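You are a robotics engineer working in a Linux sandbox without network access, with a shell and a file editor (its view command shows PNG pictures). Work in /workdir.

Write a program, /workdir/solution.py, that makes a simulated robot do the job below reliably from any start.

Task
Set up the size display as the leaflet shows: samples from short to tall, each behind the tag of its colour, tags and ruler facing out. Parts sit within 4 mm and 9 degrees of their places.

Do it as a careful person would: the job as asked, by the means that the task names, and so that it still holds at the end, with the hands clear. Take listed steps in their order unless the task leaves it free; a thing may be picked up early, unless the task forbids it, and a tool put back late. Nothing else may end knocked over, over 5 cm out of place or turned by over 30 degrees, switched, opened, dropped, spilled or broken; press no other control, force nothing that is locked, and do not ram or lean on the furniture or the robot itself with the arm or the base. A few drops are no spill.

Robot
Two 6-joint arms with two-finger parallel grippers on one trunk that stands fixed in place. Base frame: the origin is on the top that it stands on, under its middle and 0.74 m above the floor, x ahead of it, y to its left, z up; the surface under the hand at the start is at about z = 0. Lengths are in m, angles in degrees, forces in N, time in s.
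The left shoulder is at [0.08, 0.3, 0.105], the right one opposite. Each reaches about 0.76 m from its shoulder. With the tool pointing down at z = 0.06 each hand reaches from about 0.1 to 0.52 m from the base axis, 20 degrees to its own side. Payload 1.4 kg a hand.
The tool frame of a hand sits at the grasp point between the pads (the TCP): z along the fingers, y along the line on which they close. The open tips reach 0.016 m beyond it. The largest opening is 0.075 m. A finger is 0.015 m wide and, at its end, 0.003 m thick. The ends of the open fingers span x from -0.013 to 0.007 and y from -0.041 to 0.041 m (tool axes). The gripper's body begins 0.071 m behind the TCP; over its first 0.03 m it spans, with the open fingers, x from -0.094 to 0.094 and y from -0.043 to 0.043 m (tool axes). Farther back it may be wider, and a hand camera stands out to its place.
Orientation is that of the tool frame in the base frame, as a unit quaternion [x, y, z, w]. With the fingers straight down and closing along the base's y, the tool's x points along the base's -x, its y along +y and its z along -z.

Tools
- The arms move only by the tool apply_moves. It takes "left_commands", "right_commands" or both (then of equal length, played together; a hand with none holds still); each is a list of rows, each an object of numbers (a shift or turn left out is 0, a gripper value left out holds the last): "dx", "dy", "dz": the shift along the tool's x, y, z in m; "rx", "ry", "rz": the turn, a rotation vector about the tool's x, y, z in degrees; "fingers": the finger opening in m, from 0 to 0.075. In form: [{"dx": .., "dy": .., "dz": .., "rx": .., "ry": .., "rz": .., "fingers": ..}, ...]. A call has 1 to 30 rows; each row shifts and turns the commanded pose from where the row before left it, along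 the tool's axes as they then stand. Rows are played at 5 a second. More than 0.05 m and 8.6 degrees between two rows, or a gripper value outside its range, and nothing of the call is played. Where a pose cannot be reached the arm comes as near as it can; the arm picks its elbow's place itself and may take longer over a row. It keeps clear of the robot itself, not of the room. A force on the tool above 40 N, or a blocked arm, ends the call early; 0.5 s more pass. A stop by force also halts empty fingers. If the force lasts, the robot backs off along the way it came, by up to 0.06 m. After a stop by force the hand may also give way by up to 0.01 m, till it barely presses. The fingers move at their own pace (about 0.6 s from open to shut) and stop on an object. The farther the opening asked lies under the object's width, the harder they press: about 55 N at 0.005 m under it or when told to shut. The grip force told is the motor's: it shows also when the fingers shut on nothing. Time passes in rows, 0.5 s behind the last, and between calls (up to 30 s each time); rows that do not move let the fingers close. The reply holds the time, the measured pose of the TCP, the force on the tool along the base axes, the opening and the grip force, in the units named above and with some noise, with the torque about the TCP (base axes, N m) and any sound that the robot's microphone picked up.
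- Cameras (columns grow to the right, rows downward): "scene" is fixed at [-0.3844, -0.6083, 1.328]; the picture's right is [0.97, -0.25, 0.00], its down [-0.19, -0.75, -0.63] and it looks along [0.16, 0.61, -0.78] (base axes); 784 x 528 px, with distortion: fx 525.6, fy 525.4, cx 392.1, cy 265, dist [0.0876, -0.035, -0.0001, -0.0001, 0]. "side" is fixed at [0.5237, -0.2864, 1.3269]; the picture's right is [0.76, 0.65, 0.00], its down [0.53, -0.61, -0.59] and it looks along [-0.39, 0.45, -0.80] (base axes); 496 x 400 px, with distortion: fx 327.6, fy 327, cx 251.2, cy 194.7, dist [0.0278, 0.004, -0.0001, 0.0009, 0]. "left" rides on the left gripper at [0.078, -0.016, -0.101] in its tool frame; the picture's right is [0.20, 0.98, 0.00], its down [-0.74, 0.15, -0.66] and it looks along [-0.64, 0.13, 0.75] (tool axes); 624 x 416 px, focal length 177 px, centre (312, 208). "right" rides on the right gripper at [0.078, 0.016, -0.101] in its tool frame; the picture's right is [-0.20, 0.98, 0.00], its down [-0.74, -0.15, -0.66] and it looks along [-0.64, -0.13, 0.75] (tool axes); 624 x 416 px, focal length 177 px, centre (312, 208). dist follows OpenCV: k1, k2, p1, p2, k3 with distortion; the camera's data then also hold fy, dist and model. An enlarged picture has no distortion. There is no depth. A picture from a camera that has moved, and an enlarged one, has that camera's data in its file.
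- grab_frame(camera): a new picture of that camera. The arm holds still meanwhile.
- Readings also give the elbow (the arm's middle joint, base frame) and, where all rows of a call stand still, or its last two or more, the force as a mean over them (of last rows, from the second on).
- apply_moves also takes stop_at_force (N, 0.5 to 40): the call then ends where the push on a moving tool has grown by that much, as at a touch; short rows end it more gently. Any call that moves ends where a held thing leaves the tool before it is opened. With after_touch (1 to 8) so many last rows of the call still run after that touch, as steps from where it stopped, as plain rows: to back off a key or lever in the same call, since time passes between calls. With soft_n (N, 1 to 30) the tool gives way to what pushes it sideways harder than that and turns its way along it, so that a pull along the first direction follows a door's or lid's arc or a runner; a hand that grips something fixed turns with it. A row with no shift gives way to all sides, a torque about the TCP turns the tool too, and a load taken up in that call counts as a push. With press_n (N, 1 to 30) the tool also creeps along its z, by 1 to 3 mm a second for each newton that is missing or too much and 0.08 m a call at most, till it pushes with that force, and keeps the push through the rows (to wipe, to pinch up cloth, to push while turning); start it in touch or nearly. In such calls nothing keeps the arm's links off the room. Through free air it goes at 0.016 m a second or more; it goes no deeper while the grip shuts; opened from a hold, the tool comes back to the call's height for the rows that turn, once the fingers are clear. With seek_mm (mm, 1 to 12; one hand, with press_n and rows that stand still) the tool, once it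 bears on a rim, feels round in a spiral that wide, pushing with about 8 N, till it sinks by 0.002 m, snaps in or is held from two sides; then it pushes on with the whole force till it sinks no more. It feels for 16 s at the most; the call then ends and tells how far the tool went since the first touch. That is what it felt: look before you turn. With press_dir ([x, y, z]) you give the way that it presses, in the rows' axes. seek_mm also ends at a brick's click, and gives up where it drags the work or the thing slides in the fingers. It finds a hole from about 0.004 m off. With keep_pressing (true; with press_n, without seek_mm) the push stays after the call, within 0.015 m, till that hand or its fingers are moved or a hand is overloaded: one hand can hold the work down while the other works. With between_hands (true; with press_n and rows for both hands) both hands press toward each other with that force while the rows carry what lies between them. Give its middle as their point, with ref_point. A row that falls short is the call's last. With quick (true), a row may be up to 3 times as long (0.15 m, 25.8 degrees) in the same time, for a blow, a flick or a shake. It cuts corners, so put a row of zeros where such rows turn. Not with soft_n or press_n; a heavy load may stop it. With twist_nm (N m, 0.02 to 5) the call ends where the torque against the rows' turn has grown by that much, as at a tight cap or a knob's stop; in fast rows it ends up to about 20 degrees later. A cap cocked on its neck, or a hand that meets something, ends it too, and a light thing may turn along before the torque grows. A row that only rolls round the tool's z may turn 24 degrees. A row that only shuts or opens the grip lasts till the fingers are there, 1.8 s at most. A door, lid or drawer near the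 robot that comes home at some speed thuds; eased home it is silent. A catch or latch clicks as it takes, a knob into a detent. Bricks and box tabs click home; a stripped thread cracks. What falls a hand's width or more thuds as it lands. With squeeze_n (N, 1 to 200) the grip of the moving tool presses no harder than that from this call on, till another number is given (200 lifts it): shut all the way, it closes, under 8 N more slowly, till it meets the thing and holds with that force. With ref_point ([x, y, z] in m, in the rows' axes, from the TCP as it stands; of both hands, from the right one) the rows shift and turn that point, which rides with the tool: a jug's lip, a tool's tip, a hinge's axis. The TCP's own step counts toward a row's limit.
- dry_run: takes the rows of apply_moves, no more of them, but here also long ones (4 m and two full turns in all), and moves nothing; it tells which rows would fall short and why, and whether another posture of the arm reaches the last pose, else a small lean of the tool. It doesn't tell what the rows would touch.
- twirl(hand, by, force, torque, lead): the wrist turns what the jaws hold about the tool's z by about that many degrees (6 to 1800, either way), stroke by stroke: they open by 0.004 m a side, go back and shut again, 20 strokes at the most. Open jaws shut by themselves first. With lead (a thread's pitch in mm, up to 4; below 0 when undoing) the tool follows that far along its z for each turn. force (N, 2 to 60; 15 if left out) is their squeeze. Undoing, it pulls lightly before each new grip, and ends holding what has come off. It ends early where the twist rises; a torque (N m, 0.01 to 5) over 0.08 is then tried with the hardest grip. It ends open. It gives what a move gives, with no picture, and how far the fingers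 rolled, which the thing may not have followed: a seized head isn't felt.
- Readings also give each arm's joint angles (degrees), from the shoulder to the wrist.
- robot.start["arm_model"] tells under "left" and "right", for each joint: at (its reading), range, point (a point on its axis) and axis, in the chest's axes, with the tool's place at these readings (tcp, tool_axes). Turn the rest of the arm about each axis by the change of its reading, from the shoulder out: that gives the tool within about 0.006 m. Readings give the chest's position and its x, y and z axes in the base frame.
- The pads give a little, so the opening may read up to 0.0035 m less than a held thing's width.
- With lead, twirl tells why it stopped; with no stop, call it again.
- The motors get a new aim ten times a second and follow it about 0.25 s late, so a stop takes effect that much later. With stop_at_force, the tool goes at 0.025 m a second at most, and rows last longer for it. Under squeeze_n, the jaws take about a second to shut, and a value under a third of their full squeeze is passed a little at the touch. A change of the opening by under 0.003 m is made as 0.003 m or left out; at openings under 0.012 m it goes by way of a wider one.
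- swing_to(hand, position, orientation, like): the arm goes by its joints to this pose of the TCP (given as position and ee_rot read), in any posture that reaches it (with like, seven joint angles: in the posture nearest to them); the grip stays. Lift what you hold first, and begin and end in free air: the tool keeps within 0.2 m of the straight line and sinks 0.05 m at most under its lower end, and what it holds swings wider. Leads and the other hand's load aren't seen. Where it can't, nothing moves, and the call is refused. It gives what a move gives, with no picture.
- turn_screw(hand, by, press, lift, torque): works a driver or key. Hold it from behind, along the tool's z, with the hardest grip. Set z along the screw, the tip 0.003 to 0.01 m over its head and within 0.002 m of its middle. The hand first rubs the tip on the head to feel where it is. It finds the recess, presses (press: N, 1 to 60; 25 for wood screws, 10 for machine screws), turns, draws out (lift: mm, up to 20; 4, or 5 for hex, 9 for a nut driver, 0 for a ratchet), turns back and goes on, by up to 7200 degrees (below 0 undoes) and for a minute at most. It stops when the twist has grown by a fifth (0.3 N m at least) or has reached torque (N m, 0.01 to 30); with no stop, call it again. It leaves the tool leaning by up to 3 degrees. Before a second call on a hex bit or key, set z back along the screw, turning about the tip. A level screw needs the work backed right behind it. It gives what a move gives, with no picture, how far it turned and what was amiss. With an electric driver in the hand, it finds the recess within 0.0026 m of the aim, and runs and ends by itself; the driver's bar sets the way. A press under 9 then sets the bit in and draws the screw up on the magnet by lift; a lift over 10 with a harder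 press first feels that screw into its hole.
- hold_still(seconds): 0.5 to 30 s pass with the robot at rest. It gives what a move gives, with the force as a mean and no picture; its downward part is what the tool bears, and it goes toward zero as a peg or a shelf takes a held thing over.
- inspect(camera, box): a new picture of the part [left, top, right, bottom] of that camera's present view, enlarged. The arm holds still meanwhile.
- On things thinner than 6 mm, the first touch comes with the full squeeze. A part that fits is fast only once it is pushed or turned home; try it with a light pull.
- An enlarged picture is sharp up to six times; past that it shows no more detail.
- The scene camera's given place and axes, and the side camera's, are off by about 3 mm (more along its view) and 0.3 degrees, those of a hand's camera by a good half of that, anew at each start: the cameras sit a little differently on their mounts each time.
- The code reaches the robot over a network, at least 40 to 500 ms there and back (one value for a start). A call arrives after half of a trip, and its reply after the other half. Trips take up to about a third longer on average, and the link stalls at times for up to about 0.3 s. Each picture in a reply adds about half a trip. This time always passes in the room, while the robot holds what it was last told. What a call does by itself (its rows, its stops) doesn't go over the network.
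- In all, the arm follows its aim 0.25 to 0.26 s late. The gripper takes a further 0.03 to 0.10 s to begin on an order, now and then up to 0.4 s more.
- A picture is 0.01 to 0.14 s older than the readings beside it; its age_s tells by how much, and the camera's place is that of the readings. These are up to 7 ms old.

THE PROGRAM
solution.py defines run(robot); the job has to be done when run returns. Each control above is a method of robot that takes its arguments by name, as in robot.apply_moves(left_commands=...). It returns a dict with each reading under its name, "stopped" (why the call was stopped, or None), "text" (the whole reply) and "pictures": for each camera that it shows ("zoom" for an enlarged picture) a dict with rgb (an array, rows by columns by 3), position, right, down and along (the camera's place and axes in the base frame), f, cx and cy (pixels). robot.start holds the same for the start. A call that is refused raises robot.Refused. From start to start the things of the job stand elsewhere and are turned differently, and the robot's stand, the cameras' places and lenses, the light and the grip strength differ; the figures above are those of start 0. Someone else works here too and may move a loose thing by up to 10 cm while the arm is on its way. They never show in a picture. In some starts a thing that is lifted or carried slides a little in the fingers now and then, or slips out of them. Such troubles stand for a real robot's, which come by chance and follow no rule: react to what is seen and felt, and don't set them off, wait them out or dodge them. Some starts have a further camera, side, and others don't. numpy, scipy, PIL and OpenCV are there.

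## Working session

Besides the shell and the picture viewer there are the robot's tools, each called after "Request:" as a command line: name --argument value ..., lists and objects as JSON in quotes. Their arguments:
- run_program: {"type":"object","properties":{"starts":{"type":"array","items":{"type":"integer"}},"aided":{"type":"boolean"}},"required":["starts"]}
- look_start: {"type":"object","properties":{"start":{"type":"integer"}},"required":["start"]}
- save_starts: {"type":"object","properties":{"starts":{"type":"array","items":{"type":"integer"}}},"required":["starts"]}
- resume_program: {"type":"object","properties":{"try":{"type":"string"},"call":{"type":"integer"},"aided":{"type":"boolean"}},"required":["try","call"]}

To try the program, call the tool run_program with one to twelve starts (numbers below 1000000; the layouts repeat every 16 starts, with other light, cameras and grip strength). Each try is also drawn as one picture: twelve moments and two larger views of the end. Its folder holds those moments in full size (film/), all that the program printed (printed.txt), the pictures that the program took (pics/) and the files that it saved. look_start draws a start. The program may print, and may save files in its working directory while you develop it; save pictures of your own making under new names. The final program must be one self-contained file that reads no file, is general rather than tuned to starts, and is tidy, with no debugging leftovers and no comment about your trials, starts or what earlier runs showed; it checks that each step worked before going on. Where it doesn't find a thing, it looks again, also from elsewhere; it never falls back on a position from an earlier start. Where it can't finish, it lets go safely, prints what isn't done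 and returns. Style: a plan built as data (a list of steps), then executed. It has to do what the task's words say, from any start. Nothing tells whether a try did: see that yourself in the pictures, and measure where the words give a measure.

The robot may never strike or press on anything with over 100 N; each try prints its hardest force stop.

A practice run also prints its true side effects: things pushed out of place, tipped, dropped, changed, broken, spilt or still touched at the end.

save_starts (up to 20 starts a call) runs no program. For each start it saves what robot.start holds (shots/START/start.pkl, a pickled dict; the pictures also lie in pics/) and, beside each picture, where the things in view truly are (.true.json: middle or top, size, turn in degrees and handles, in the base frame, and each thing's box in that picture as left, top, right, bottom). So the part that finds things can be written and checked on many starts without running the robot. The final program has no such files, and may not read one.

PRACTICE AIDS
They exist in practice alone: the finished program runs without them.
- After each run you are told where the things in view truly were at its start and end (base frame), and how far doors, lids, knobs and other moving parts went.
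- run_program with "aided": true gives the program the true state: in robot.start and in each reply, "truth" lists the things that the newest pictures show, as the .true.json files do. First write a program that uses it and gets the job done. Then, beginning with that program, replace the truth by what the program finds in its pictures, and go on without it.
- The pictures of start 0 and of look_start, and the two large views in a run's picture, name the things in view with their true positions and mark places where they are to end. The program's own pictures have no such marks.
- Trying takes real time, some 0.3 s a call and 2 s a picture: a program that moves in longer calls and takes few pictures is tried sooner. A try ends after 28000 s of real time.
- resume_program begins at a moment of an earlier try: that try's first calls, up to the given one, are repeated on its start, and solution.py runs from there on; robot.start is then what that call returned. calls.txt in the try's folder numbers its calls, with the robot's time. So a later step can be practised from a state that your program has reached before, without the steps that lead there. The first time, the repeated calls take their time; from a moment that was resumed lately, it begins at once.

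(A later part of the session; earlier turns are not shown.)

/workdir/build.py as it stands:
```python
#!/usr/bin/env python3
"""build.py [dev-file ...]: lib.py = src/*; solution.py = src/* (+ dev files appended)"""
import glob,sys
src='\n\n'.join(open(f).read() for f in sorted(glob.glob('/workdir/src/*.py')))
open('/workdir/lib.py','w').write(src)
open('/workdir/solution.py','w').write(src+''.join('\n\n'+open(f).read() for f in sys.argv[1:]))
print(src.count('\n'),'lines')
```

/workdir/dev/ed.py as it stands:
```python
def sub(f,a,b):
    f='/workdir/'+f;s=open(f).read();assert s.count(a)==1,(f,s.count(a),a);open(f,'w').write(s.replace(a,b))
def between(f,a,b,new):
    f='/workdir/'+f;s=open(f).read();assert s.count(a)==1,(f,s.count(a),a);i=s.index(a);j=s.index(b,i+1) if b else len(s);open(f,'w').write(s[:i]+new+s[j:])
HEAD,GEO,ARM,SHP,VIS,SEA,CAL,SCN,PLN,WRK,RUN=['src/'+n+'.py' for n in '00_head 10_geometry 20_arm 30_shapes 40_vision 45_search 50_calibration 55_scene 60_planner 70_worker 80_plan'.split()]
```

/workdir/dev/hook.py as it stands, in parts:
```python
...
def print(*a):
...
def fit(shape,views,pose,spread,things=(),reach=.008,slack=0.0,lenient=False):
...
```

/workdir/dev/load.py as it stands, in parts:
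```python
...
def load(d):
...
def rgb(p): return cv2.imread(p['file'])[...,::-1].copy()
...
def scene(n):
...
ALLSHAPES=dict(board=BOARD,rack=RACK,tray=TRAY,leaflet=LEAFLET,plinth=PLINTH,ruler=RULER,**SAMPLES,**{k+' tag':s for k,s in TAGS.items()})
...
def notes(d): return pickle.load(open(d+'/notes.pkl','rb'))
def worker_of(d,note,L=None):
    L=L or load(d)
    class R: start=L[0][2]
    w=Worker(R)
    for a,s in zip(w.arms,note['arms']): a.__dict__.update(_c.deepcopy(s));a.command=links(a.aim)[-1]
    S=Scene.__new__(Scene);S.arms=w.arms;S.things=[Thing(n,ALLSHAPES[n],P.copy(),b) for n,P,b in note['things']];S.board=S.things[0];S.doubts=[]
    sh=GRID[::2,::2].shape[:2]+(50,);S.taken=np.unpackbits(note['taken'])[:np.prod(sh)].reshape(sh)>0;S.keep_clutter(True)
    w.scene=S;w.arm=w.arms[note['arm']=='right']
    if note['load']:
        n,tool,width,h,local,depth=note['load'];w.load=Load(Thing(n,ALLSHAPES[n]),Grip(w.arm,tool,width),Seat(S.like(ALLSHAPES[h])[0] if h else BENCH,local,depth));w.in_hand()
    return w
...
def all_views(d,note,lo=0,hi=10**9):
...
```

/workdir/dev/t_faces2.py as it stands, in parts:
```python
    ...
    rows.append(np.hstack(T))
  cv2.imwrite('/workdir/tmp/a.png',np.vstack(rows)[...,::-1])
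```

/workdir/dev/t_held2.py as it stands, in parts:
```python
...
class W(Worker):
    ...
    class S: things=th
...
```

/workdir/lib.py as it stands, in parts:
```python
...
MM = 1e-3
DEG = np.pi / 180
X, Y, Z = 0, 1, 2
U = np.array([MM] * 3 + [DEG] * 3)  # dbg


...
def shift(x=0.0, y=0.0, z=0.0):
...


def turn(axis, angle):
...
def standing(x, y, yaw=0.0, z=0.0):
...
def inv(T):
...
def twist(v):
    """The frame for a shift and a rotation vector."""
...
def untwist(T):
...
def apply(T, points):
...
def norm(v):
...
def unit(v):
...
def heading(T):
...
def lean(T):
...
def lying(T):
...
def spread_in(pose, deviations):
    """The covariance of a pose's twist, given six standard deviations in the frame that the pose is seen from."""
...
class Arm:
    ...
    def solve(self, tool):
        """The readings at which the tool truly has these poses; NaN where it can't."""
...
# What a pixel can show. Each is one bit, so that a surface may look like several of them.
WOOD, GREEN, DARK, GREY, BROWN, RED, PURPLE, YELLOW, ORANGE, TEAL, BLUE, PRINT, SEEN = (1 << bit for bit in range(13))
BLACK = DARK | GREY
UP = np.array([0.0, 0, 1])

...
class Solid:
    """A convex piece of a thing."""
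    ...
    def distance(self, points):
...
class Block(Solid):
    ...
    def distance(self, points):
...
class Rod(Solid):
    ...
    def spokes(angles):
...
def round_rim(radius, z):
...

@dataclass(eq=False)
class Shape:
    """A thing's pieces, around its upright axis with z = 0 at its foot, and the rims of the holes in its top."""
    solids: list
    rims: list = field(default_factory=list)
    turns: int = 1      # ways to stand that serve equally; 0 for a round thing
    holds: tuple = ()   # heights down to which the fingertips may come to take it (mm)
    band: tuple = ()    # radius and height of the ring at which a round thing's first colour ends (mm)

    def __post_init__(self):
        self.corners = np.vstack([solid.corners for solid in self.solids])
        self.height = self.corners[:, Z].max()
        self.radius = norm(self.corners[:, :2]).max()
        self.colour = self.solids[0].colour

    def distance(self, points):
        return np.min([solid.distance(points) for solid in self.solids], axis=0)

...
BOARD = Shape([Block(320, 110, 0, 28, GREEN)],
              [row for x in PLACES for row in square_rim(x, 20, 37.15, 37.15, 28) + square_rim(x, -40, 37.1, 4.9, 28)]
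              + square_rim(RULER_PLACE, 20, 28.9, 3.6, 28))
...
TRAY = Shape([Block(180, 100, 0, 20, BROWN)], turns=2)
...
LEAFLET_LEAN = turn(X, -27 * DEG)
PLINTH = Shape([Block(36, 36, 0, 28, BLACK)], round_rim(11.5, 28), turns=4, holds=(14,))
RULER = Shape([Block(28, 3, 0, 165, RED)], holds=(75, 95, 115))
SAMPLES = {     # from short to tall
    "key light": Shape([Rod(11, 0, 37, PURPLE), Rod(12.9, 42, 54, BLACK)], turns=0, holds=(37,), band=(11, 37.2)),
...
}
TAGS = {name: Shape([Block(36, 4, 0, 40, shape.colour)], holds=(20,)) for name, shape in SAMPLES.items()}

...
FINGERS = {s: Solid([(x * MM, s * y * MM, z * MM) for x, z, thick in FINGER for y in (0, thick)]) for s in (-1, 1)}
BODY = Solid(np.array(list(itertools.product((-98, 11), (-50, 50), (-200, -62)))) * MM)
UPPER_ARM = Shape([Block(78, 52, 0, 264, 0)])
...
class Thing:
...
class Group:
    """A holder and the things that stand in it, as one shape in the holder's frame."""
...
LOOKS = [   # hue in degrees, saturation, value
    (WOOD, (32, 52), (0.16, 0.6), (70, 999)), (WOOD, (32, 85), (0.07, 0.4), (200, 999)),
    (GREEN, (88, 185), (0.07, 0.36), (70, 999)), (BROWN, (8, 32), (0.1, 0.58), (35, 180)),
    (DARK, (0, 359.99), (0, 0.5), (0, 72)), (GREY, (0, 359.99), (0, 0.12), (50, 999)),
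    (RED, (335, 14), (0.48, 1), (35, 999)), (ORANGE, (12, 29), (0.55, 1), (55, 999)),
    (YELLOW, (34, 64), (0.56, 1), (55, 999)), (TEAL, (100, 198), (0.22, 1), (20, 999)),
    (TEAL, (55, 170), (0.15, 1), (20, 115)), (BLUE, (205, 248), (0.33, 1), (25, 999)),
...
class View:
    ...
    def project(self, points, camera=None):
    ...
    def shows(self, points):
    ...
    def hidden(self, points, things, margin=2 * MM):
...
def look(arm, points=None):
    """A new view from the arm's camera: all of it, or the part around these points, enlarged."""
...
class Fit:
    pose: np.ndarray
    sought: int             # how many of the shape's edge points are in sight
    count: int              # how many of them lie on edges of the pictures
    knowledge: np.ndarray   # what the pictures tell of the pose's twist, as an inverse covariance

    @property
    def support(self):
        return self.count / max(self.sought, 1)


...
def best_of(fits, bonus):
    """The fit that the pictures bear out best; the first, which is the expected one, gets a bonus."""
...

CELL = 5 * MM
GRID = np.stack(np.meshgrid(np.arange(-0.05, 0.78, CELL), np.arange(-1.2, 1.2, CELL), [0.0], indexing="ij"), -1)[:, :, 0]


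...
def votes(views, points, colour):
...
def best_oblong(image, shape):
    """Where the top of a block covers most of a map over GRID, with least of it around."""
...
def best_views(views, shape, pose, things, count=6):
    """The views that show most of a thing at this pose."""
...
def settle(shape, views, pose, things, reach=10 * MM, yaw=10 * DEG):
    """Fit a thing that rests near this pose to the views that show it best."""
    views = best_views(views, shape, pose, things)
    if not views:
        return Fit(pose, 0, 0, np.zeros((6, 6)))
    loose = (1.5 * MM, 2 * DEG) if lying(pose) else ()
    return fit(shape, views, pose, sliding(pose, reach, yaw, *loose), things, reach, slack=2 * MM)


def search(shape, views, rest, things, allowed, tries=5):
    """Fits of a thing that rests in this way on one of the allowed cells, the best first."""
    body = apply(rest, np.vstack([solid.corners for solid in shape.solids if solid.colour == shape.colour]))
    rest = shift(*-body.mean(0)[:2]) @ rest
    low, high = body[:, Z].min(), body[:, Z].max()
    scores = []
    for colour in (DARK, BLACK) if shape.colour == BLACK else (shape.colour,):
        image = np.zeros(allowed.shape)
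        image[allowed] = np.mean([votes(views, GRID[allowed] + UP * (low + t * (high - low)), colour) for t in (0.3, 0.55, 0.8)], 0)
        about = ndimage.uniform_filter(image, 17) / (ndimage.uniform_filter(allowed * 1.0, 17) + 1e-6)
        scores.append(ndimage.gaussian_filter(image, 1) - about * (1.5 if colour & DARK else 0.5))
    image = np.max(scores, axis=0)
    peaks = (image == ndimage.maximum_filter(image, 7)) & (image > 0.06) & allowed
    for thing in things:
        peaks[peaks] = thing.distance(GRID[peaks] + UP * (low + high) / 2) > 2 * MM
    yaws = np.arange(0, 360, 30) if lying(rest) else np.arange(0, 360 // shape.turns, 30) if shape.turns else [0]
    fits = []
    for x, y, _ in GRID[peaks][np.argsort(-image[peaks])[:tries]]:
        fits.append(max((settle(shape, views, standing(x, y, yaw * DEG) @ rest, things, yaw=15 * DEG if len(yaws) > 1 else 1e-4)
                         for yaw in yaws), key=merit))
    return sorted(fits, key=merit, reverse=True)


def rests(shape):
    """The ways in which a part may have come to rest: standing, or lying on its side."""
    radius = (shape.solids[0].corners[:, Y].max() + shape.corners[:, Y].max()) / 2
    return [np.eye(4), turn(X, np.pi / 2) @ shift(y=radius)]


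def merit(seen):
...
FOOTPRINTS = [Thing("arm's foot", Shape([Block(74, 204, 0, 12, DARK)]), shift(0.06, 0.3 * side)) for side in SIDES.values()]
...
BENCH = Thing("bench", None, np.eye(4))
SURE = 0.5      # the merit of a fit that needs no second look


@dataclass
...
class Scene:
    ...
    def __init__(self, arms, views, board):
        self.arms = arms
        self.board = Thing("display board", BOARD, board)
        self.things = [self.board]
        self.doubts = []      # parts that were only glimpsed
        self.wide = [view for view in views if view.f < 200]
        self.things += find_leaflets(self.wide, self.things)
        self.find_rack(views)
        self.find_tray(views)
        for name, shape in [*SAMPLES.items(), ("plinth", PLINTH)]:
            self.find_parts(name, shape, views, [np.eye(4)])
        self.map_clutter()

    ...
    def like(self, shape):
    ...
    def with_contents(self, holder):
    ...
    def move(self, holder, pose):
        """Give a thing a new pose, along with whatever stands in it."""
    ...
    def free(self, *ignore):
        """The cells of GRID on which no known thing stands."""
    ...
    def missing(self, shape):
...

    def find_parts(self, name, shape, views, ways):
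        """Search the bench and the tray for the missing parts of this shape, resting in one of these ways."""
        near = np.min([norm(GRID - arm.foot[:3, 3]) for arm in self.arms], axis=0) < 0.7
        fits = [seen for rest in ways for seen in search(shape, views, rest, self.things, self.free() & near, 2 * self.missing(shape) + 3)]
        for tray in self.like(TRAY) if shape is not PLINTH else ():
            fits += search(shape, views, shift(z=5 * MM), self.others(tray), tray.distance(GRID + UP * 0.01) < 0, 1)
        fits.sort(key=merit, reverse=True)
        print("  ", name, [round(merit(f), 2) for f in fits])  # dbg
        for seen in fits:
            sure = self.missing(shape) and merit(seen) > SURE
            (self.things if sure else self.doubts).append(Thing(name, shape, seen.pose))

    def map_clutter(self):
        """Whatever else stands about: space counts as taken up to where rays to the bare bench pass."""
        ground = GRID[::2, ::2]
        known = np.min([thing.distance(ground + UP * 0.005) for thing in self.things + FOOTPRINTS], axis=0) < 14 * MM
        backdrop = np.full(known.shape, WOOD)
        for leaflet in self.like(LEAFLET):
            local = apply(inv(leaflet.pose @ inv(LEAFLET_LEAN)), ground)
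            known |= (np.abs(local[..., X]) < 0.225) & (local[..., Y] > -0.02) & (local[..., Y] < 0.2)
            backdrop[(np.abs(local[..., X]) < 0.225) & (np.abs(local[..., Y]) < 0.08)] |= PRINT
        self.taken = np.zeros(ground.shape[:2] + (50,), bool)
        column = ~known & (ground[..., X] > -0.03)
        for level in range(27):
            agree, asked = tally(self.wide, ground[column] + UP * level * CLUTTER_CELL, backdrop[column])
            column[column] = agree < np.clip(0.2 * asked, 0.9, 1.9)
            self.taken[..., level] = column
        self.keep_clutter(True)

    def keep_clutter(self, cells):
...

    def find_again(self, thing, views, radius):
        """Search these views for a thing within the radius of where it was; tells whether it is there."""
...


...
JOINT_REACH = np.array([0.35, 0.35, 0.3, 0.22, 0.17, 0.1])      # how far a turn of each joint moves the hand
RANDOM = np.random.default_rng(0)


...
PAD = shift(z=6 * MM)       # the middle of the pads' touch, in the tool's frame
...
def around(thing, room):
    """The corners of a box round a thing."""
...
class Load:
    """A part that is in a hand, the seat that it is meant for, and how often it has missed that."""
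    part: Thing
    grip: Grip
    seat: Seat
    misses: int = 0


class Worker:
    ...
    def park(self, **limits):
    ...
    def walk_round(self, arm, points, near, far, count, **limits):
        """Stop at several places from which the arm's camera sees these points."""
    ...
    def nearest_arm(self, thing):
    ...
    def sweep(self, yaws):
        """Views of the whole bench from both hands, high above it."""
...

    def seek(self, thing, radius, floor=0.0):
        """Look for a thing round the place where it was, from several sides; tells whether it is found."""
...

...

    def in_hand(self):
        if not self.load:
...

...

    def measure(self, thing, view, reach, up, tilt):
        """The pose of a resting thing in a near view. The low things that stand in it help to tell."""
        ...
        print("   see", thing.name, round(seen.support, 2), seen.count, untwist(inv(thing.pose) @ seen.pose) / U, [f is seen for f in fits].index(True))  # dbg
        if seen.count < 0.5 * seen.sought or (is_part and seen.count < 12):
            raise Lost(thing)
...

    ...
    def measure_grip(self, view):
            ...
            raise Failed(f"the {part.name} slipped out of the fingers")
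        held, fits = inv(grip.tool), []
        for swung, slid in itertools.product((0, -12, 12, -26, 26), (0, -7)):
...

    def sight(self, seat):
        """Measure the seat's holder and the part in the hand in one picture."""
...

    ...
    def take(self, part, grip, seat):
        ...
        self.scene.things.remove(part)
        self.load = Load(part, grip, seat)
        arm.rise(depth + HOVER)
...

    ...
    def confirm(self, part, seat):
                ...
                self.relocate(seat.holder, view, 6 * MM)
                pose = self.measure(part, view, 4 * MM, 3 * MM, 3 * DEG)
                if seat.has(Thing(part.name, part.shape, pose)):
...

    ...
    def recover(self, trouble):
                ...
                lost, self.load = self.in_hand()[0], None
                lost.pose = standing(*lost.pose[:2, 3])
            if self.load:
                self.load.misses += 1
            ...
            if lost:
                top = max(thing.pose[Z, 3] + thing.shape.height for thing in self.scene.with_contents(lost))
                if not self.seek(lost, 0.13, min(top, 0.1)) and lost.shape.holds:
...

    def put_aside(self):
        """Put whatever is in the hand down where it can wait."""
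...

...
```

```bash
cd /workdir/dev; export OMP_NUM_THREADS=1; cat > /tmp/e1.py <<'E'
from ed import *
# --- shapes: marks
sub(SHP,'''@dataclass(eq=False)
class Shape:''','''def lattice(xs, ys, zs):
    return np.array(list(itertools.product(xs, ys, zs))) * MM


@dataclass
class Mark:
    """What tells one side of a part from the opposite: points on it that are lighter than some others, by this ratio at least."""
    out: tuple
    light: np.ndarray
    dark: np.ndarray
    ratio: float


@dataclass(eq=False)
class Shape:''')
sub(SHP,'''    band: tuple = ()    # radius and height of the ring at which a round thing's first colour ends (mm)
''','''    band: tuple = ()    # radius and height of the ring at which a round thing's first colour ends (mm)
    mark: Mark = None
''')
sub(SHP,'''        self.colour = self.solids[0].colour

''','''        self.colour, self.middle = self.solids[0].colour, UP * self.height / 2

    def flipped(self, axis):
        """A half turn about the middle."""
        return shift(*self.middle) @ turn(axis, np.pi) @ shift(*-self.middle)

''')
sub(SHP,'''PLINTH = Shape([Block(36, 36, 0, 28, BLACK)], round_rim(11.5, 28), turns=4, holds=(14,))
RULER = Shape([Block(28, 3, 0, 165, RED)], holds=(75, 95, 115))
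''','''HOLE = Mark((0, 0, 1), lattice((-14, -11, 11, 14), (-14, -11, 11, 14), [28]), lattice(range(-6, 7, 4), range(-6, 7, 4), [28]), 1.5)
TICKS = Mark((0, -1, 0), lattice((10.5, 12), [-1.5], range(30, 160, 6)), lattice((2, 5), [-1.5], range(30, 160, 6)), 1.1)
LABEL = Mark((0, -1, 0), lattice(range(-12, 13, 6), [-2], (32, 34)), lattice(range(-12, 13, 6), [-2], (5, 9, 13.5)), 1.6)
PLINTH = Shape([Block(36, 36, 0, 28, BLACK)], round_rim(11.5, 28), turns=4, holds=(14,), mark=HOLE)
RULER = Shape([Block(28, 3, 0, 165, RED)], holds=(75, 95, 115), mark=TICKS)
''')
sub(SHP,'''shape.colour)], holds=(20,)) for''','''shape.colour)], holds=(20,), mark=LABEL) for''')
sub(SHP,'''BODY = Solid(np.array(list(itertools.product((-98, 11), (-50, 50), (-200, -62)))) * MM)''','''BODY = Solid(lattice((-98, 11), (-50, 50), (-200, -62)))''')
sub(PLN,'''RANDOM = np.random.default_rng(0)
''','')
sub(HEAD,'''X, Y, Z = 0, 1, 2
''','''X, Y, Z = 0, 1, 2
RANDOM = np.random.default_rng(0)
''')
sub(VIS,'''    knowledge: np.ndarray   # what''','''    knowledge: np.ndarray = None    # what''')
# --- search
sub(SEA,"return Fit(pose, 0, 0, np.zeros((6, 6)))","return Fit(pose, 0, 0)")
between(SEA,'def search(','def rests(','''def borne_out(shape, views, pose, things):
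    """The fit at this very pose, given that each view may be a little off by itself."""
    fits = [fit(shape, [view], pose, [1.5 * MM] * 3 + [0.7 * DEG] * 3, things, 3 * MM, lenient=True)
            for view in best_views(views, shape, pose, things)]
    return Fit(pose, sum(seen.sought for seen in fits), sum(seen.count for seen in fits))


def relief(things, points):
    """The height of whatever stands at the places of these points."""
    heights = np.zeros(points.shape[:-1])
    for thing in things:
        levels = apply(thing.pose, thing.shape.corners)[:, Z]
        heights = np.maximum(heights, levels.max() * (thing.distance(points * [1, 1, 0] + UP * levels.mean()) < 0))
    return heights


def search(shape, views, rest, things, allowed, tries=5):
    """Fits of a thing that rests in this way on one of the allowed cells, the best first."""
    body = apply(rest, np.vstack([solid.corners for solid in shape.solids if solid.colour == shape.colour]))
    rest = shift(*-body.mean(0)[:2]) @ rest
    low, high = body[:, Z].min(), body[:, Z].max()
    ground, scores = GRID + UP * relief(things, GRID)[..., None], []
    allowed = allowed & (ground[..., Z] < BOARD.height + 5 * MM)
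    for colour in (DARK, BLACK) if shape.colour == BLACK else (shape.colour,):
        image = np.zeros(allowed.shape)
        image[allowed] = np.mean([votes(views, ground[allowed] + UP * (low + t * (high - low)), colour) for t in (0.3, 0.55, 0.8)], 0)
        about = ndimage.uniform_filter(image, 17) / (ndimage.uniform_filter(allowed * 1.0, 17) + 1e-6)
        scores.append(ndimage.gaussian_filter(image, 1) - about * (1.5 if colour & DARK else 0.5))
    image = np.max(scores, axis=0)
    peaks = (image == ndimage.maximum_filter(image, 7)) & (image > 0.06) & allowed
    for thing in things:
        peaks[peaks] = thing.distance(ground[peaks] + UP * (low + high) / 2) > 1 * MM
    yaws = np.arange(0, 360, 30) if lying(rest) else np.arange(0, 360 // shape.turns, 30) if shape.turns else [0]
    fits = []
    for x, y, z in ground[peaks][np.argsort(-image[peaks])[:tries]]:
        fits.append(max((settle(shape, views, standing(x, y, yaw * DEG, z) @ rest, things, yaw=15 * DEG if len(yaws) > 1 else 1e-4)
                         for yaw in yaws), key=merit))
    return sorted(fits, key=merit, reverse=True)


def tumbles(shape, views, middle, things, count=12000):
    """The poses that best match the views' colours, out of many in which a part may have landed near a point."""
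    turned = twist(np.pad(Rotation.random(count, random_state=RANDOM).as_rotvec(), ((0, 0), (3, 0))))
    turned[::2] = turn(Z, RANDOM.uniform(-np.pi, np.pi, count // 2)) @ RANDOM.choice(rests(shape), count // 2)
    turned[:, :3, 3] = RANDOM.normal(middle, 8 * MM + 0.2 * shape.height, (count, 3)) - turned[:, :3, :3] @ shape.middle
    skin = apply(turned, shape.skin)
    near = [thing for thing in things if thing.distance(middle) < 0.1]
    poses = shift(z=(relief(near, skin) - skin[..., Z]).max(1)) @ turned
    shares = [votes(views, apply(poses, 0.8 * solid.corners + 0.2 * solid.corners.mean(0)), solid.colour).mean(1) for solid in shape.solids]
    worth, best = np.average(shares, 0, [np.ptp(solid.corners[:, Z]) for solid in shape.solids]), []
    for kind in (0, 1):
        best += list(poses[kind::2][np.argsort(-worth[kind::2])[:10]])
    return best


def float_fit(shape, views, pose, things):
    """Fit a part that may lean on something, so that nothing is known of how it rests."""
    for reach in (12 * MM, 6 * MM):
        spread = spread_in(shift(*-apply(pose, shape.middle)) @ pose, [reach] * 3 + [20 * reach] * 3)
        pose = fit(shape, views, pose, spread, things, reach, slack=1.5 * MM, lenient=reach < 10 * MM).pose
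    return pose


def right_way_round(shape, views, pose, expected, things):
    """Of the poses with this outline, the one in which the part's mark shows or, failing that, the one nearest to the expected."""
    def evidence(view, pose):
        shades = []
        for points in (apply(pose, mark.light), apply(pose, mark.dark)):
            points = points[(view.shows(points) > 0) & ~view.hidden(points, things, 0.3 * MM)]
            if len(points) < 4 or unit(view.camera[:3, 3] - points[0]) @ pose[:3, :3] @ mark.out < 0.3:
                return 0.0
            shades.append(view.at(view.rgb.min(-1), view.project(points)).mean() + 8)
        return np.clip(np.log(shades[0] / shades[1]) / np.log(mark.ratio) - 1, -1, 1)

    def worth(pose):
        foot = shape.corners[shape.corners[:, Z] < 1 * MM]
        return sum(evidence(view, pose) for view in views) - 2 * norm(apply(pose, foot) - apply(expected, foot)).mean()

    mark = shape.mark
    return max([pose] + [pose @ shape.flipped(axis) for axis in (X, Y, Z)], key=worth) if mark else pose


''')
# --- scene
sub(SCN,'''SURE = 0.5      # the merit of a fit that needs no second look
''','''SURE = 0.5      # the merit of a fit that needs no second look
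PROVEN = 0.7    # and of one that near views bear out
''')
sub(SCN,'''            self.find_parts(name, shape, views, [np.eye(4)])
''','''            self.find_parts(name, shape, views)
''')
between(SCN,'    def find_parts(','    def map_clutter(','''    def glimpses(self, shape, views, ways, cells, count):
        """The likeliest fits, no two at one place, of a part that rests in one of these ways on these cells or in the tray."""
        cells = cells & (norm(GRID - self.board.pose[:3, 3]) < 0.62) & (np.min([thing.distance(GRID) for thing in FOOTPRINTS], 0) > 5 * MM)
        fits = [seen for rest in ways for seen in search(shape, views, rest, self.things, cells, count)]
        for tray in self.like(TRAY) if not shape.turns else ():
            fits += search(shape, views, shift(z=5 * MM), self.others(tray), tray.distance(GRID + UP * 0.01) < 0, 1)
        fits.sort(key=merit, reverse=True)
        middles = np.array([apply(seen.pose, shape.middle) for seen in fits])
        print("   glimpses", [(round(merit(f), 2), (m / MM).round().tolist()) for f, m in zip(fits[:count], middles)])  # dbg
        return [seen for k, seen in enumerate(fits) if (norm(middles[:k] - middles[k]) > 0.03).all()][:count]

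    def find_parts(self, name, shape, views):
        """Search for the parts of this shape where they stand at first: on the bench and in the tray."""
        for seen in self.glimpses(shape, views, [np.eye(4)], self.free(), 2 * self.missing(shape) + 3):
            sure = self.missing(shape) and merit(seen) > SURE
            (self.things if sure else self.doubts).append(Thing(name, shape, seen.pose))

''')
between(SCN,'    def find_again(',None,'''    def admit(self, thing, pose):
        """Enter a thing where it has been found, in place of any clutter there."""
        if thing in self.things:
            self.move(thing, pose)
        else:
            thing.pose = pose
            self.things.append(thing)
        self.keep_clutter(thing.distance(GRID[::2, ::2] + UP * 0.005) > 14 * MM)

    def find_holder(self, holder, views, radius):
        """Search these views for the board or the rack within the radius of where it was; tells whether it is there."""
        group = self.with_contents(holder)
        shape, others = Group(group), self.others(*group)
        colours = reduce(int.__or__, [member.shape.colour for member in group])
        near = self.free(*group) & (norm(GRID - holder.pose[:3, 3] * [1, 1, 0]) < radius + holder.shape.radius)
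        pose = best_oblong(votes(views, GRID + UP * holder.shape.height, colours) * near, holder.shape)
        fits = [settle(shape, views, way, others, yaw=2 * DEG) for way in (holder.pose, pose, pose @ turn(Z, np.pi))]
        seen = max(fits, key=merit)
        proof = merit(borne_out(shape, views, seen.pose, others))
        print("  again", holder.name, [round(merit(f), 2) for f in fits], round(proof, 2), untwist(inv(holder.pose) @ seen.pose) / U)  # dbg
        if proof > PROVEN or merit(seen) > SURE:
            self.admit(holder, seen.pose)
            return True
        return False

    def identify(self, part, glimpse, views):
        """Tell from near views whether a lost part is where it was glimpsed, and how it stands, lies or leans there."""
        shape, middle = part.shape, apply(glimpse, part.shape.middle)
        things = [thing for thing in self.things if thing.distance(middle) < 0.2]
        starts = [glimpse] + tumbles(shape, views, middle, things)
        poses = [settle(shape, views, pose, things, yaw=15 * DEG).pose for pose in starts[:11]]
        resting = len(poses)
        poses += [float_fit(shape, views, pose, things) for pose in starts[:1] + starts[11:]]
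        fits = [borne_out(shape, views, right_way_round(shape, views, pose, part.pose, things), things) for pose in poses]
        seen = max(fits[:resting], key=merit)
        seen = max([seen] + [other for other in fits[resting:] if merit(other) > merit(seen) + 0.08], key=merit)
        print("  identify", part.name, [round(merit(f), 2) for f in fits], apply(seen.pose, shape.middle) / MM, round(lean(seen.pose) / DEG))  # dbg
        if merit(seen) > PROVEN:
            self.admit(part, seen.pose)
        return merit(seen) > PROVEN
''')
# --- worker
between(WRK,'    def seek(','    def in_hand(','''    def views_round(self, thing, radius):
        """Ever more views, three at least, of all within the radius of a thing. The arm keeps above its height."""
        middle = apply(thing.pose, thing.shape.corners.mean(0))
        ring = middle + Rod.spokes(np.arange(8) * np.pi / 4) * (radius + thing.shape.radius)
        top = max(apply(inner.pose, inner.shape.corners)[:, Z].max() for inner in self.scene.with_contents(thing))
        arm, views = self.load.grip.arm if self.load else self.nearest_arm(thing), []
        for _ in self.walk_round(arm, np.vstack([middle, (middle + ring) / 2]), 0.16 + radius / 2, 0.27 + radius / 2, 5, floor=min(top, 0.1)):
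            views.append(look(arm, np.vstack([ring, around(thing, 0.02)])))
            if len(views) >= 3:
                yield views

    def examine(self, part, glimpse):
        """Take a close look at what may be a lost part; tells whether it is."""
        views = self.views_round(Thing(part.name, part.shape, glimpse), 0.03)
        return any(self.scene.identify(part, glimpse, some) for some in itertools.islice(views, 2))

    def seek(self, thing, radius=0.13):
        """Look for a lost thing round the place where it was. A part that is not found there is forgotten."""
        if not thing.shape.holds:
            return any(self.scene.find_holder(thing, views, radius) for views in self.views_round(thing, radius))
        self.scene.things = self.scene.others(thing)
        near, tried = norm((GRID - thing.pose[:3, 3])[..., :2]) < radius + thing.shape.height / 2, []
        for views in itertools.islice(self.views_round(thing, radius), 0, None, 2):
            for glimpse in [seen.pose for seen in self.scene.glimpses(thing.shape, views, rests(thing.shape), near, 2)] + [thing.pose]:
                if all(norm(apply(glimpse, thing.shape.middle) - middle) > 0.02 for middle in tried):
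                    tried.append(apply(glimpse, thing.shape.middle))
                    if self.examine(thing, glimpse):
                        return True
        return False

    def settle_doubts(self):
        """Take a closer look at the glimpses of parts that are still missing."""
        for part in list(self.scene.doubts):
            if self.scene.missing(part.shape):
                self.scene.doubts.remove(part)
                self.examine(part, part.pose)

    def look_again(self, name, shape):
        """Search all over the bench, from new places, for a missing part."""
        self.park()
        views = self.sweep(np.arange(-75, 96, 28) + RANDOM.uniform(-5, 5))
        self.scene.doubts = [Thing(name, shape, seen.pose) for seen in self.scene.glimpses(shape, views, rests(shape), True, 5)]
        self.settle_doubts()

''')
sub(WRK,'''    def measure(self, thing, view, reach, up, tilt):''','''    def measure(self, thing, view, reach, up, tilt, least=0.5):''')
sub(WRK,'''if seen.count < 0.5 * seen.sought or''','''if seen.count < least * seen.sought or''')
sub(WRK,'''pose = self.measure(part, view, 4 * MM, 3 * MM, 3 * DEG)''','''pose = self.measure(part, view, 4 * MM, 3 * MM, 3 * DEG, 0.5 if part.shape.turns == 1 else 0.78)''')
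between(WRK,'''        held, fits = inv(grip.tool), []''','    def sight(','''
        def fit_from(held, doubt=1):
            spread = spread_in(held, [2 * MM * doubt, 1 * MM, 2 * MM * doubt, 0.6 * DEG, 1.5 * DEG * doubt ** 2, 0.8 * DEG])
            return fit(part.shape, [view], view.tool @ held, spread, self.scene.things, 6 * MM * doubt, lenient=True)

        first = fit_from(self.load.held)
        seen = best_of([first, fit_from(inv(grip.tool))], 1.15)
        if seen.support < 0.55:
            other = best_of([fit_from(PAD @ turn(Y, swung * DEG) @ inv(PAD) @ inv(grip.tool) @ shift(z=slid * MM), 2)
                             for swung, slid in itertools.product((0, -12, 12, -26, 26), (0, -7))], 1.1)
            seen = other if other.support > max(0.75, seen.support + 0.25) else seen
        print("   held", round(seen.support, 2), seen.count, untwist(inv(view.tool) @ seen.pose @ inv(self.load.held)) / U, seen is first, round(first.support, 2))  # dbg
        if seen.support > 0.4 and seen.count >= 12:
            grip.tool = inv(seen.pose) @ view.tool
            if seen is not first:
                self.load.held = inv(grip.tool)

''')
sub(WRK,'''    """A part that is in a hand, the seat that it is meant for, and how often it has missed that."""
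    part: Thing
    grip: Grip
    seat: Seat
''','''    """A part that is in a hand, the seat that it is meant for, and how often it has missed that."""
    part: Thing
    grip: Grip
    seat: Seat
    held: np.ndarray        # its pose in the tool when it was taken, or last seen to have slid
''')
sub(WRK,"self.load = Load(part, grip, seat)","self.load = Load(part, grip, seat, inv(grip.tool))")
sub(WRK,"lost.pose = standing(*lost.pose[:2, 3])\n","lost.pose = standing(*lost.pose[:2, 3], heading(lost.pose))\n")
between(WRK,"                top = max(thing.pose[Z, 3] + thing.shape.height for thing in self.scene.with_contents(lost))","    def put_aside(","                self.seek(lost)\n\n")
E
PYTHONPATH=. python3 /tmp/e1.py; sed -i "s/Seat(S.like(ALLSHAPES\[h\])\[0\] if h else BENCH,local,depth));w.in_hand/Seat(S.like(ALLSHAPES[h])[0] if h else BENCH,local,depth),inv(tool));w.in_hand/" load.py; sed -i 's/g,None)/g,None,held)/' t_held2.py; cd ..; python3 build.py dev/hook.py; cd dev; cat > t_re3.py <<'E'
from load import *
import time
C=[('023_start112',299,311,'plinth',None),('023_start122',231,243,'plinth',None),('023_start115',341,353,'plinth',None),('023_start115',595,607,'plinth',(.27,-.69)),('023_start121',260,274,'plinth',None),('023_start121',450,465,'plinth',(.28,-.69)),('023_start117',762,780,'penlight',None)]
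np.set_printoptions(precision=1)
for d,a,b,name,at in C:
    d='/workdir/runs/'+d;N=[n for n in notes(d) if n['call']<=a][-1];V=all_views(d,N,a,b);w=worker_of(d,N);S=w.scene;shape=ALLSHAPES[name]
    R=[(np.eye(3)-np.outer(r,r),v.camera[:3,3]) for v in V for r in [unit(v.camera[:3,:3]@np.r_[(v.size/2-v.centre)/v.f,1])]]
    c=np.linalg.solve(sum(A for A,_ in R),sum(A@e for A,e in R))*[1,1,0] if at is None else np.r_[at,0]
    if not N['load'] and at is None: S.things.remove(min(S.like(shape),key=lambda t:norm(t.pose[:3,3]-c)))
    print(d[-12:],a,len(V));t=time.time()
    G=[g.pose for g in S.glimpses(shape,V,rests(shape),norm(GRID-c)<.145,2)] if at is None else [standing(*at)]
    for g in G:
        if S.identify(Thing(name,shape,standing(*c[:2])),g,V): break
    print('   t',round(time.time()-t))
E
python3 t_re3.py
```

```text
2074 lines
023_start112 299 3
   glimpses [(0.64, [173.0, 530.0, 14.0]), (0.3, [176.0, 527.0, 15.0])]
  identify plinth [0.95, 0.42, 0.95, 0.95, 0.45, 0.29, 0.42, 0.42, 0.95, 0.41, 0.37, 0.95, 0.45, 0.3, 0.95, 0.39, 0.95, 0.95, 0.43, 0.95, 0.37, 0.95] [173.6 530.2  14.6] 0
   t 6
023_start122 231 3
   glimpses [(0.54, [43.0, 556.0, 14.0]), (0.44, [46.0, 553.0, 20.0])]
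  identify plinth [0.91, 0.91, 0.49, 0.91, 0.91, 0.35, 0.91, 0.91, 0.91, 0.91, 0.5, 0.9, 0.9, 0.34, 0.49, 0.91, 0.47, 0.9, 0.25, 0.37, 0.3, 0.38] [ 42.8 556.   14.2] 0
   t 5
023_start115 341 3
   glimpses [(0.48, [324.0, 313.0, 47.0]), (0.19, [304.0, 179.0, 43.0])]
  identify plinth [0.38, 0.33, 0.8, 0.81, 0.34, 0.46, 0.79, 0.33, 0.33, 0.84, 0.81, 0.48, 0.33, 0.29, 0.36, 0.2, 0.32, 0.79, 0.44, 0.28, 0.33, 0.39] [332.  315.8  42.6] 0
   t 4
023_start115 595 3
  identify plinth [0.0, 0.0, 0.0, 0.0, 0.0, 0.0, 0.0, 0.0, 0.0, 0.0, 0.0, 0.0, 0.0, 0.0, 0.0, 0.0, 0.0, 0.0, 0.0, 0.0, 0.0, 0.0] [ 270. -690.   14.] 0
   t 1
023_start121 260 3
   glimpses [(0.36, [395.0, 749.0, 17.0]), (0.35, [392.0, 748.0, 14.0])]
  identify plinth [0.49, 0.37, 0.28, 0.33, 0.29, 0.25, 0.32, 0.42, 0.44, 0.28, 0.49, 0.57, 0.39, 0.31, 0.35, 0.3, 0.38, 0.29, 0.27, 0.28, 0.32, 0.35] [394.6 748.6  17.5] 91
  identify plinth [0.15, 0.23, 0.25, 0.12, 0.27, 0.25, 0.22, 0.16, 0.2, 0.36, 0.13, 0.09, 0.21, 0.19, 0.15, 0.22, 0.26, 0.19, 0.22, 0.22, 0.23, 0.16] [430.8 559.3  42. ] 180
   t 9
023_start121 450 3
  identify plinth [0.0, 0.0, 0.0, 0.0, 0.0, 0.0, 0.0, 0.0, 0.0, 0.0, 0.0, 0.0, 0.0, 0.0, 0.0, 0.0, 0.0, 0.0, 0.0, 0.0, 0.0, 0.0] [ 280. -690.   14.] 0
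   t 1
023_start117 762 3
   glimpses [(0.73, [132.0, 2.0, 61.0]), (0.1, [208.0, -3.0, 36.0])]
  identify penlight [0.92, 0.92, 0.92, 0.92, 0.92, 0.92, 0.92, 0.92, 0.92, 0.92, 0.92, 0.92, 0.92, 0.92, 0.92, 0.18, 0.61, 0.25, 0.23, 0.26, 0.19, 0.92] [131.8   1.6  61. ] 0
   t 10
```

```bash
cd /workdir/dev; export OMP_NUM_THREADS=1; cat > t_v.py <<'E'
from load import *
# t_v.py run a b x y [half] : crops of views round a point
d='/workdir/runs/'+sys.argv[1];a,b=map(int,sys.argv[2:4]);p=np.array([float(sys.argv[4]),float(sys.argv[5]),.015]);h=float(sys.argv[6]) if len(sys.argv)>6 else .07
N=[n for n in notes(d) if n['call']<=a][-1];V=all_views(d,N,a,b);T=[]
for v in V:
    uv=v.project(p);s=h*v.f/norm(p-v.camera[:3,3]);k=150/s
    im=cv2.warpAffine(v.rgb,np.array([[k,0,150-k*uv[0]],[0,k,150-k*uv[1]]]),(300,300),flags=cv2.INTER_CUBIC);im=(255*(im/255)**.7).astype(np.uint8);cv2.putText(im,str(v.call),(3,15),0,.5,(255,0,255));T.append(im)
while len(T)%5: T.append(T[0]*0)
cv2.imwrite('/workdir/tmp/a.png',np.vstack([np.hstack(T[i:i+5]) for i in range(0,len(T),5)])[...,::-1])
E
python3 t_v.py 023_start121 260 282 .37 .749
```

```text
(no output)
```

View /workdir/tmp/a.png

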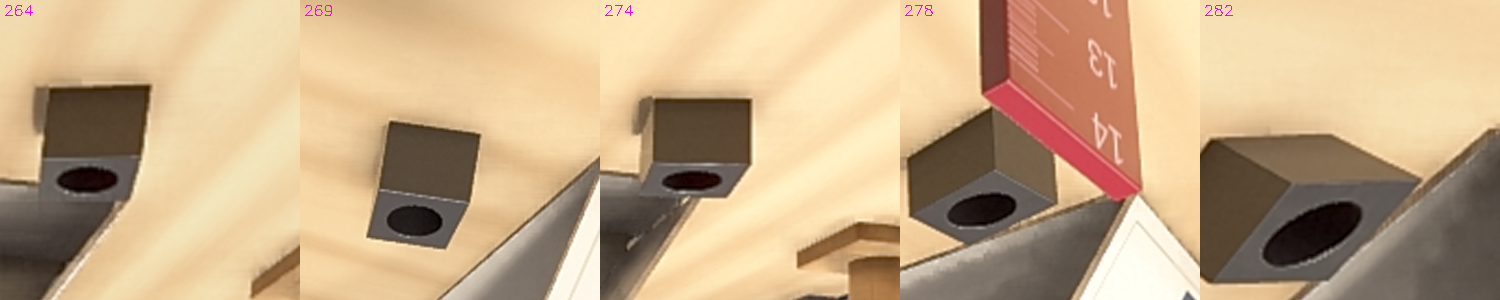

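```bash
cd /workdir/dev; export OMP_NUM_THREADS=1; cat > t_pc.py <<'E'
from load import *
# colour of plinth faces in single-view fits
rows=[]
for d in sorted(glob.glob('/workdir/runs/023_*'))+sorted(glob.glob('/workdir/runs/020_*'))[:3]:
    F=[f for f in fits(d) if not isinstance(f['shape'],str) and f['shape'][0][0]=='plinth' and f['support']>.8 and f['pose'][2,3]<.01]
    H=[]
    for f in F:
        v,sh,th=f['make']();eye=apply(inv(f['pose']),v.camera[:3,3])
        hsv=cv2.cvtColor(np.minimum(v.rgb*v.arm.gains,255).astype(np.float32),cv2.COLOR_RGB2HSV)
        for k in range(5):
            R=turn(Z,k*np.pi/2);P=apply(R,lattice([18],(-9,0,9),(8,14,20))) if k<4 else HOLE.light;n=R[:3,0] if k<4 else UP
            if unit(eye-P.mean(0))@n<.15: continue
            P=apply(f['pose'],P);P=P[v.shows(P)>0]
            if len(P)>4: uv=v.project(P).astype(int);c=np.median(hsv[uv[:,1],uv[:,0]],0);b=v.shows(P);H.append([k==4,*c,(b&DARK>0).mean(),(b&BLACK>0).mean(),(b&(BLACK|BROWN)>0).mean(),(b&WOOD>0).mean()])
    H=np.array(H)
    for top in (0,1):
        h=H[H[:,0]==top] if len(H) else []
        if len(h): print(d[-8:],'top ' if top else 'side',len(h),'hue',np.percentile(h[:,1],[10,90]).round(),'sat',np.percentile(h[:,2],[10,50,100]).round(2),'val',np.percentile(h[:,3],[10,50,100]).round(),h[:,4:].mean(0).round(2))
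E
python3 t_pc.py
```

```text
start112 side 6 hue [34. 36.] sat [0.38 0.41 0.47] val [46. 58. 66.] [0.98 0.98 0.98 0.  ]
start112 top  6 hue [171. 252.] sat [0.03 0.03 0.04] val [47. 52. 61.] [1. 1. 1. 0.]
start113 side 5 hue [37. 38.] sat [0.35 0.38 0.38] val [54. 67. 75.] [0.76 0.76 0.76 0.36]
start113 top  5 hue [214. 259.] sat [0.02 0.03 0.04] val [51. 53. 63.] [1. 1. 1. 0.]
start115 side 6 hue [32. 37.] sat [0.38 0.41 0.49] val [27. 43. 84.] [0.74 0.74 0.74 0.17]
start115 top  7 hue [208. 242.] sat [0.06 0.08 0.1 ] val [ 25.  42. 109.] [0.79 1.   1.   0.  ]
start117 side 4 hue [33. 35.] sat [0.4  0.46 0.56] val [25. 35. 52.] [0.69 0.69 0.69 0.  ]
start117 top  4 hue [119. 342.] sat [0.04 0.06 0.19] val [30. 36. 46.] [1. 1. 1. 0.]
start119 side 5 hue [35. 36.] sat [0.38 0.43 0.6 ] val [24. 29. 52.] [0.76 0.76 0.76 0.  ]
start119 top  5 hue [162. 246.] sat [0.02 0.04 0.07] val [25. 47. 73.] [0.89 1.   1.   0.  ]
start121 side 4 hue [34. 37.] sat [0.4  0.45 0.57] val [22. 32. 78.] [0.44 0.44 0.44 0.25]
start121 top  4 hue [ 40. 188.] sat [0.03 0.03 0.05] val [43. 45. 51.] [1. 1. 1. 0.]
start122 side 5 hue [35. 37.] sat [0.37 0.4  0.47] val [ 34.  44. 114.] [0.8 0.8 0.8 0.2]
start122 top  5 hue [194. 228.] sat [0.04 0.05 0.08] val [ 51.  54. 155.] [0.62 1.   1.   0.  ]
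start100 side 5 hue [33. 38.] sat [0.44 0.44 0.48] val [35. 37. 71.] [0.89 0.89 0.89 0.16]
start100 top  5 hue [193. 231.] sat [0.03 0.03 0.06] val [49. 57. 66.] [0.99 1.   1.   0.  ]
start102 side 4 hue [35. 37.] sat [0.37 0.4  0.46] val [32. 45. 57.] [0.94 0.94 0.94 0.  ]
start102 top  4 hue [173. 250.] sat [0.03 0.04 0.05] val [51. 61. 67.] [0.86 1.   1.   0.  ]
start103 side 4 hue [33. 38.] sat [0.37 0.44 0.65] val [23. 38. 53.] [0.64 0.64 0.64 0.  ]
start103 top  4 hue [ 94. 307.] sat [0.03 0.03 0.04] val [42. 51. 71.] [0.83 1.   1.   0.  ]
```

```bash
cd /workdir/dev; export OMP_NUM_THREADS=1; cat > t_sv.py <<'E'
from load import *
import lib,time
lib.print=lambda *a:None
BASE_=list(lib.LOOKS)
for d in sys.argv[1:]:
    d='/workdir/runs/'+d;N=notes(d)[0]
    for extra in ([],[(DARK,(28,44),(.3,.68),(0,90))]):
        lib.LOOKS[:]=BASE_+extra
        V=all_views(d,N,0,N['call']);w=worker_of(d,N);S=w.scene;true=S.like(PLINTH);S.things=S.others(*true)
        G=S.glimpses(PLINTH,V,[np.eye(4)],S.free(),13)
        print(d[-8:],len(true),[('%.2f'%merit(g))+('*' if any(norm((g.pose-t.pose)[:3,3])<.01 for t in true) else '') for g in G[:9]])
        del V
E
python3 t_sv.py 023_start112 023_start115 023_start119 023_start121 & python3 t_sv.py 023_start113 023_start117 023_start122 020_start103; wait
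```

```text
start112 5 ['0.68*', '0.68*', '0.64*', '0.61*', '0.52*', '0.38', '0.19', '0.15', '0.15']
start112 5 ['0.85*', '0.79*', '0.74*', '0.71*', '0.64*', '0.38', '0.27', '0.19', '0.16']
start115 5 ['0.90*', '0.89*', '0.73*', '0.70*', '0.65*', '0.45', '0.39', '0.36', '0.22']
start115 5 ['0.93*', '0.91*', '0.71*', '0.67*', '0.45', '0.39', '0.38', '0.29*', '0.28']
start119 5 ['0.88*', '0.85*', '0.78*', '0.71*', '0.69*', '0.22', '0.19', '0.17', '0.16']
start119 5 ['0.92*', '0.87*', '0.85*', '0.81*', '0.77*', '0.19', '0.18', '0.18', '0.14']
start121 5 ['0.67*', '0.62*', '0.61*', '0.56*', '0.51*', '0.26', '0.25', '0.24', '0.17']
start121 5 ['0.83*', '0.77*', '0.76*', '0.71*', '0.61*', '0.26', '0.26', '0.25', '0.17']
start113 5 ['0.79*', '0.70*', '0.69*', '0.56*', '0.51*', '0.42', '0.20', '0.17', '0.13']
start113 5 ['0.85*', '0.77*', '0.76*', '0.74*', '0.65*', '0.42', '0.20', '0.19', '0.17']
start117 5 ['0.78*', '0.70*', '0.70*', '0.67*', '0.66*', '0.37', '0.31', '0.31', '0.19']
start117 5 ['0.86*', '0.82*', '0.81*', '0.81*', '0.72*', '0.37', '0.31', '0.21', '0.19']
start122 5 ['0.95*', '0.78*', '0.74*', '0.73*', '0.54*', '0.18', '0.18', '0.10', '0.09']
start122 5 ['0.95*', '0.88*', '0.83*', '0.81*', '0.60*', '0.20', '0.12', '0.12', '0.09']
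start103 5 ['0.77*', '0.70*', '0.70*', '0.61*', '0.61*', '0.42', '0.33', '0.16', '0.12']
start103 5 ['0.90*', '0.79*', '0.76*', '0.74*', '0.69*', '0.34', '0.18', '0.15', '0.13']
```

```bash
cd /workdir/dev; export OMP_NUM_THREADS=1; cat > /tmp/e2.py <<'E'
from ed import *
sub(SHP,'''WOOD, GREEN, DARK, GREY, BROWN, RED, PURPLE, YELLOW, ORANGE, TEAL, BLUE, PRINT, SEEN = (1 << bit for bit in range(13))
BLACK = DARK | GREY
''','''WOOD, GREEN, DARK, GREY, DUSK, BROWN, RED, PURPLE, YELLOW, ORANGE, TEAL, BLUE, PRINT, SEEN = (1 << bit for bit in range(14))
BLACK = DARK | GREY | DUSK      # black things mirror the lamps and the bench
''')
sub(VIS,'''(GREY, (0, 359.99), (0, 0.12), (50, 999)),
''','''(GREY, (0, 359.99), (0, 0.12), (50, 999)),
    (DUSK, (28, 44), (0.3, 0.68), (0, 90)),
''')
sub(SEA,"for colour in (DARK, BLACK) if shape.colour == BLACK else (shape.colour,):","for colour in DARKS if shape.colour == BLACK else (shape.colour,):")
sub(SEA,"CELL = 5 * MM\n","CELL = 5 * MM\nDARKS = (DARK, DARK | GREY)\n")
E
PYTHONPATH=. python3 /tmp/e2.py; cd ..; python3 build.py dev/hook.py; cd dev; cat > t_sv.py <<'E'
from load import *
import lib,time
lib.print=lambda *a:None
for d in sys.argv[1:]:
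    d='/workdir/runs/'+d;N=notes(d)[0];V=all_views(d,N,0,N['call'])
    for dk in ((DARK,DARK|GREY),(DARK,DARK|GREY,BLACK),(DARK,BLACK)):
        lib.DARKS=dk
        w=worker_of(d,N);S=w.scene;true=S.like(PLINTH);S.things=S.others(*true)
        G=S.glimpses(PLINTH,V,[np.eye(4)],S.free(),13)
        print(d[-8:],len(true),[('%.2f'%merit(g))+('*' if any(norm((g.pose-t.pose)[:3,3])<.01 for t in true) else '') for g in G[:8]])
    del V
E
python3 t_sv.py 023_start112 023_start115 023_start119 023_start121 > /tmp/o1 & python3 t_sv.py 023_start113 023_start117 023_start122 020_start103; wait; cat /tmp/o1; python3 t_re3.py | grep -A5 "start121 260"
```

```text
2076 lines
start113 5 ['0.85*', '0.77*', '0.75*', '0.74*', '0.66*', '0.42', '0.23', '0.20']
start113 5 ['0.85*', '0.77*', '0.75*', '0.74*', '0.65*', '0.42', '0.23', '0.20']
start113 5 ['0.85*', '0.77*', '0.75*', '0.74*', '0.65*', '0.42', '0.20', '0.17']
start117 5 ['0.86*', '0.82*', '0.81*', '0.81*', '0.72*', '0.37', '0.31', '0.30']
start117 5 ['0.86*', '0.82*', '0.81*', '0.81*', '0.72*', '0.37', '0.31', '0.25']
start117 5 ['0.86*', '0.82*', '0.81*', '0.81*', '0.72*', '0.37', '0.31', '0.30']
start122 5 ['0.95*', '0.88*', '0.85*', '0.83*', '0.60*', '0.20', '0.18', '0.12']
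start122 5 ['0.95*', '0.88*', '0.85*', '0.83*', '0.60*', '0.20', '0.12', '0.12']
start122 5 ['0.95*', '0.88*', '0.83*', '0.81*', '0.60*', '0.20', '0.12', '0.12']
start103 5 ['0.93*', '0.77*', '0.76*', '0.72*', '0.70*', '0.42', '0.34', '0.17']
start103 5 ['0.93*', '0.77*', '0.76*', '0.72*', '0.70*', '0.42', '0.34', '0.15']
start103 5 ['0.90*', '0.79*', '0.76*', '0.72*', '0.70*', '0.42', '0.34', '0.15']
start112 5 ['0.85*', '0.79*', '0.74*', '0.71*', '0.64*', '0.38', '0.20', '0.19']
start112 5 ['0.85*', '0.79*', '0.74*', '0.71*', '0.64*', '0.38', '0.20', '0.19']
start112 5 ['0.85*', '0.79*', '0.74*', '0.71*', '0.64*', '0.38', '0.19', '0.18']
start115 5 ['0.93*', '0.91*', '0.86*', '0.71*', '0.67*', '0.45', '0.39', '0.36']
start115 5 ['0.93*', '0.91*', '0.86*', '0.71*', '0.67*', '0.45', '0.39', '0.36']
start115 5 ['0.93*', '0.91*', '0.71*', '0.67*', '0.45', '0.39', '0.36', '0.29*']
start119 5 ['0.92*', '0.87*', '0.85*', '0.80*', '0.80*', '0.22', '0.19', '0.19']
start119 5 ['0.92*', '0.87*', '0.85*', '0.80*', '0.80*', '0.22', '0.19', '0.19']
start119 5 ['0.92*', '0.87*', '0.85*', '0.81*', '0.80*', '0.22', '0.19', '0.18']
start121 5 ['0.83*', '0.76*', '0.76*', '0.72*', '0.61*', '0.27', '0.26', '0.25']
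start121 5 ['0.83*', '0.76*', '0.76*', '0.72*', '0.61*', '0.27', '0.26', '0.25']
start121 5 ['0.83*', '0.76*', '0.76*', '0.75*', '0.61*', '0.27', '0.26', '0.25']
023_start121 260 3
   glimpses [(0.49, [391.0, 750.0, 14.0]), (0.43, [395.0, 748.0, 18.0])]
  identify plinth [0.62, 0.44, 0.45, 0.46, 0.49, 0.45, 0.3, 0.47, 0.64, 0.43, 0.37, 0.91, 0.9, 0.43, 0.66, 0.55, 0.33, 0.91, 0.92, 0.9, 0.36, 0.89] [392.4 747.   17.7] 3
   t 6
023_start121 450 3
  identify plinth [0.0, 0.0, 0.0, 0.0, 0.0, 0.0, 0.0, 0.0, 0.0, 0.0, 0.0, 0.0, 0.0, 0.0, 0.0, 0.0, 0.0, 0.0, 0.0, 0.0, 0.0, 0.0] [ 280. -690.   14.] 0
```

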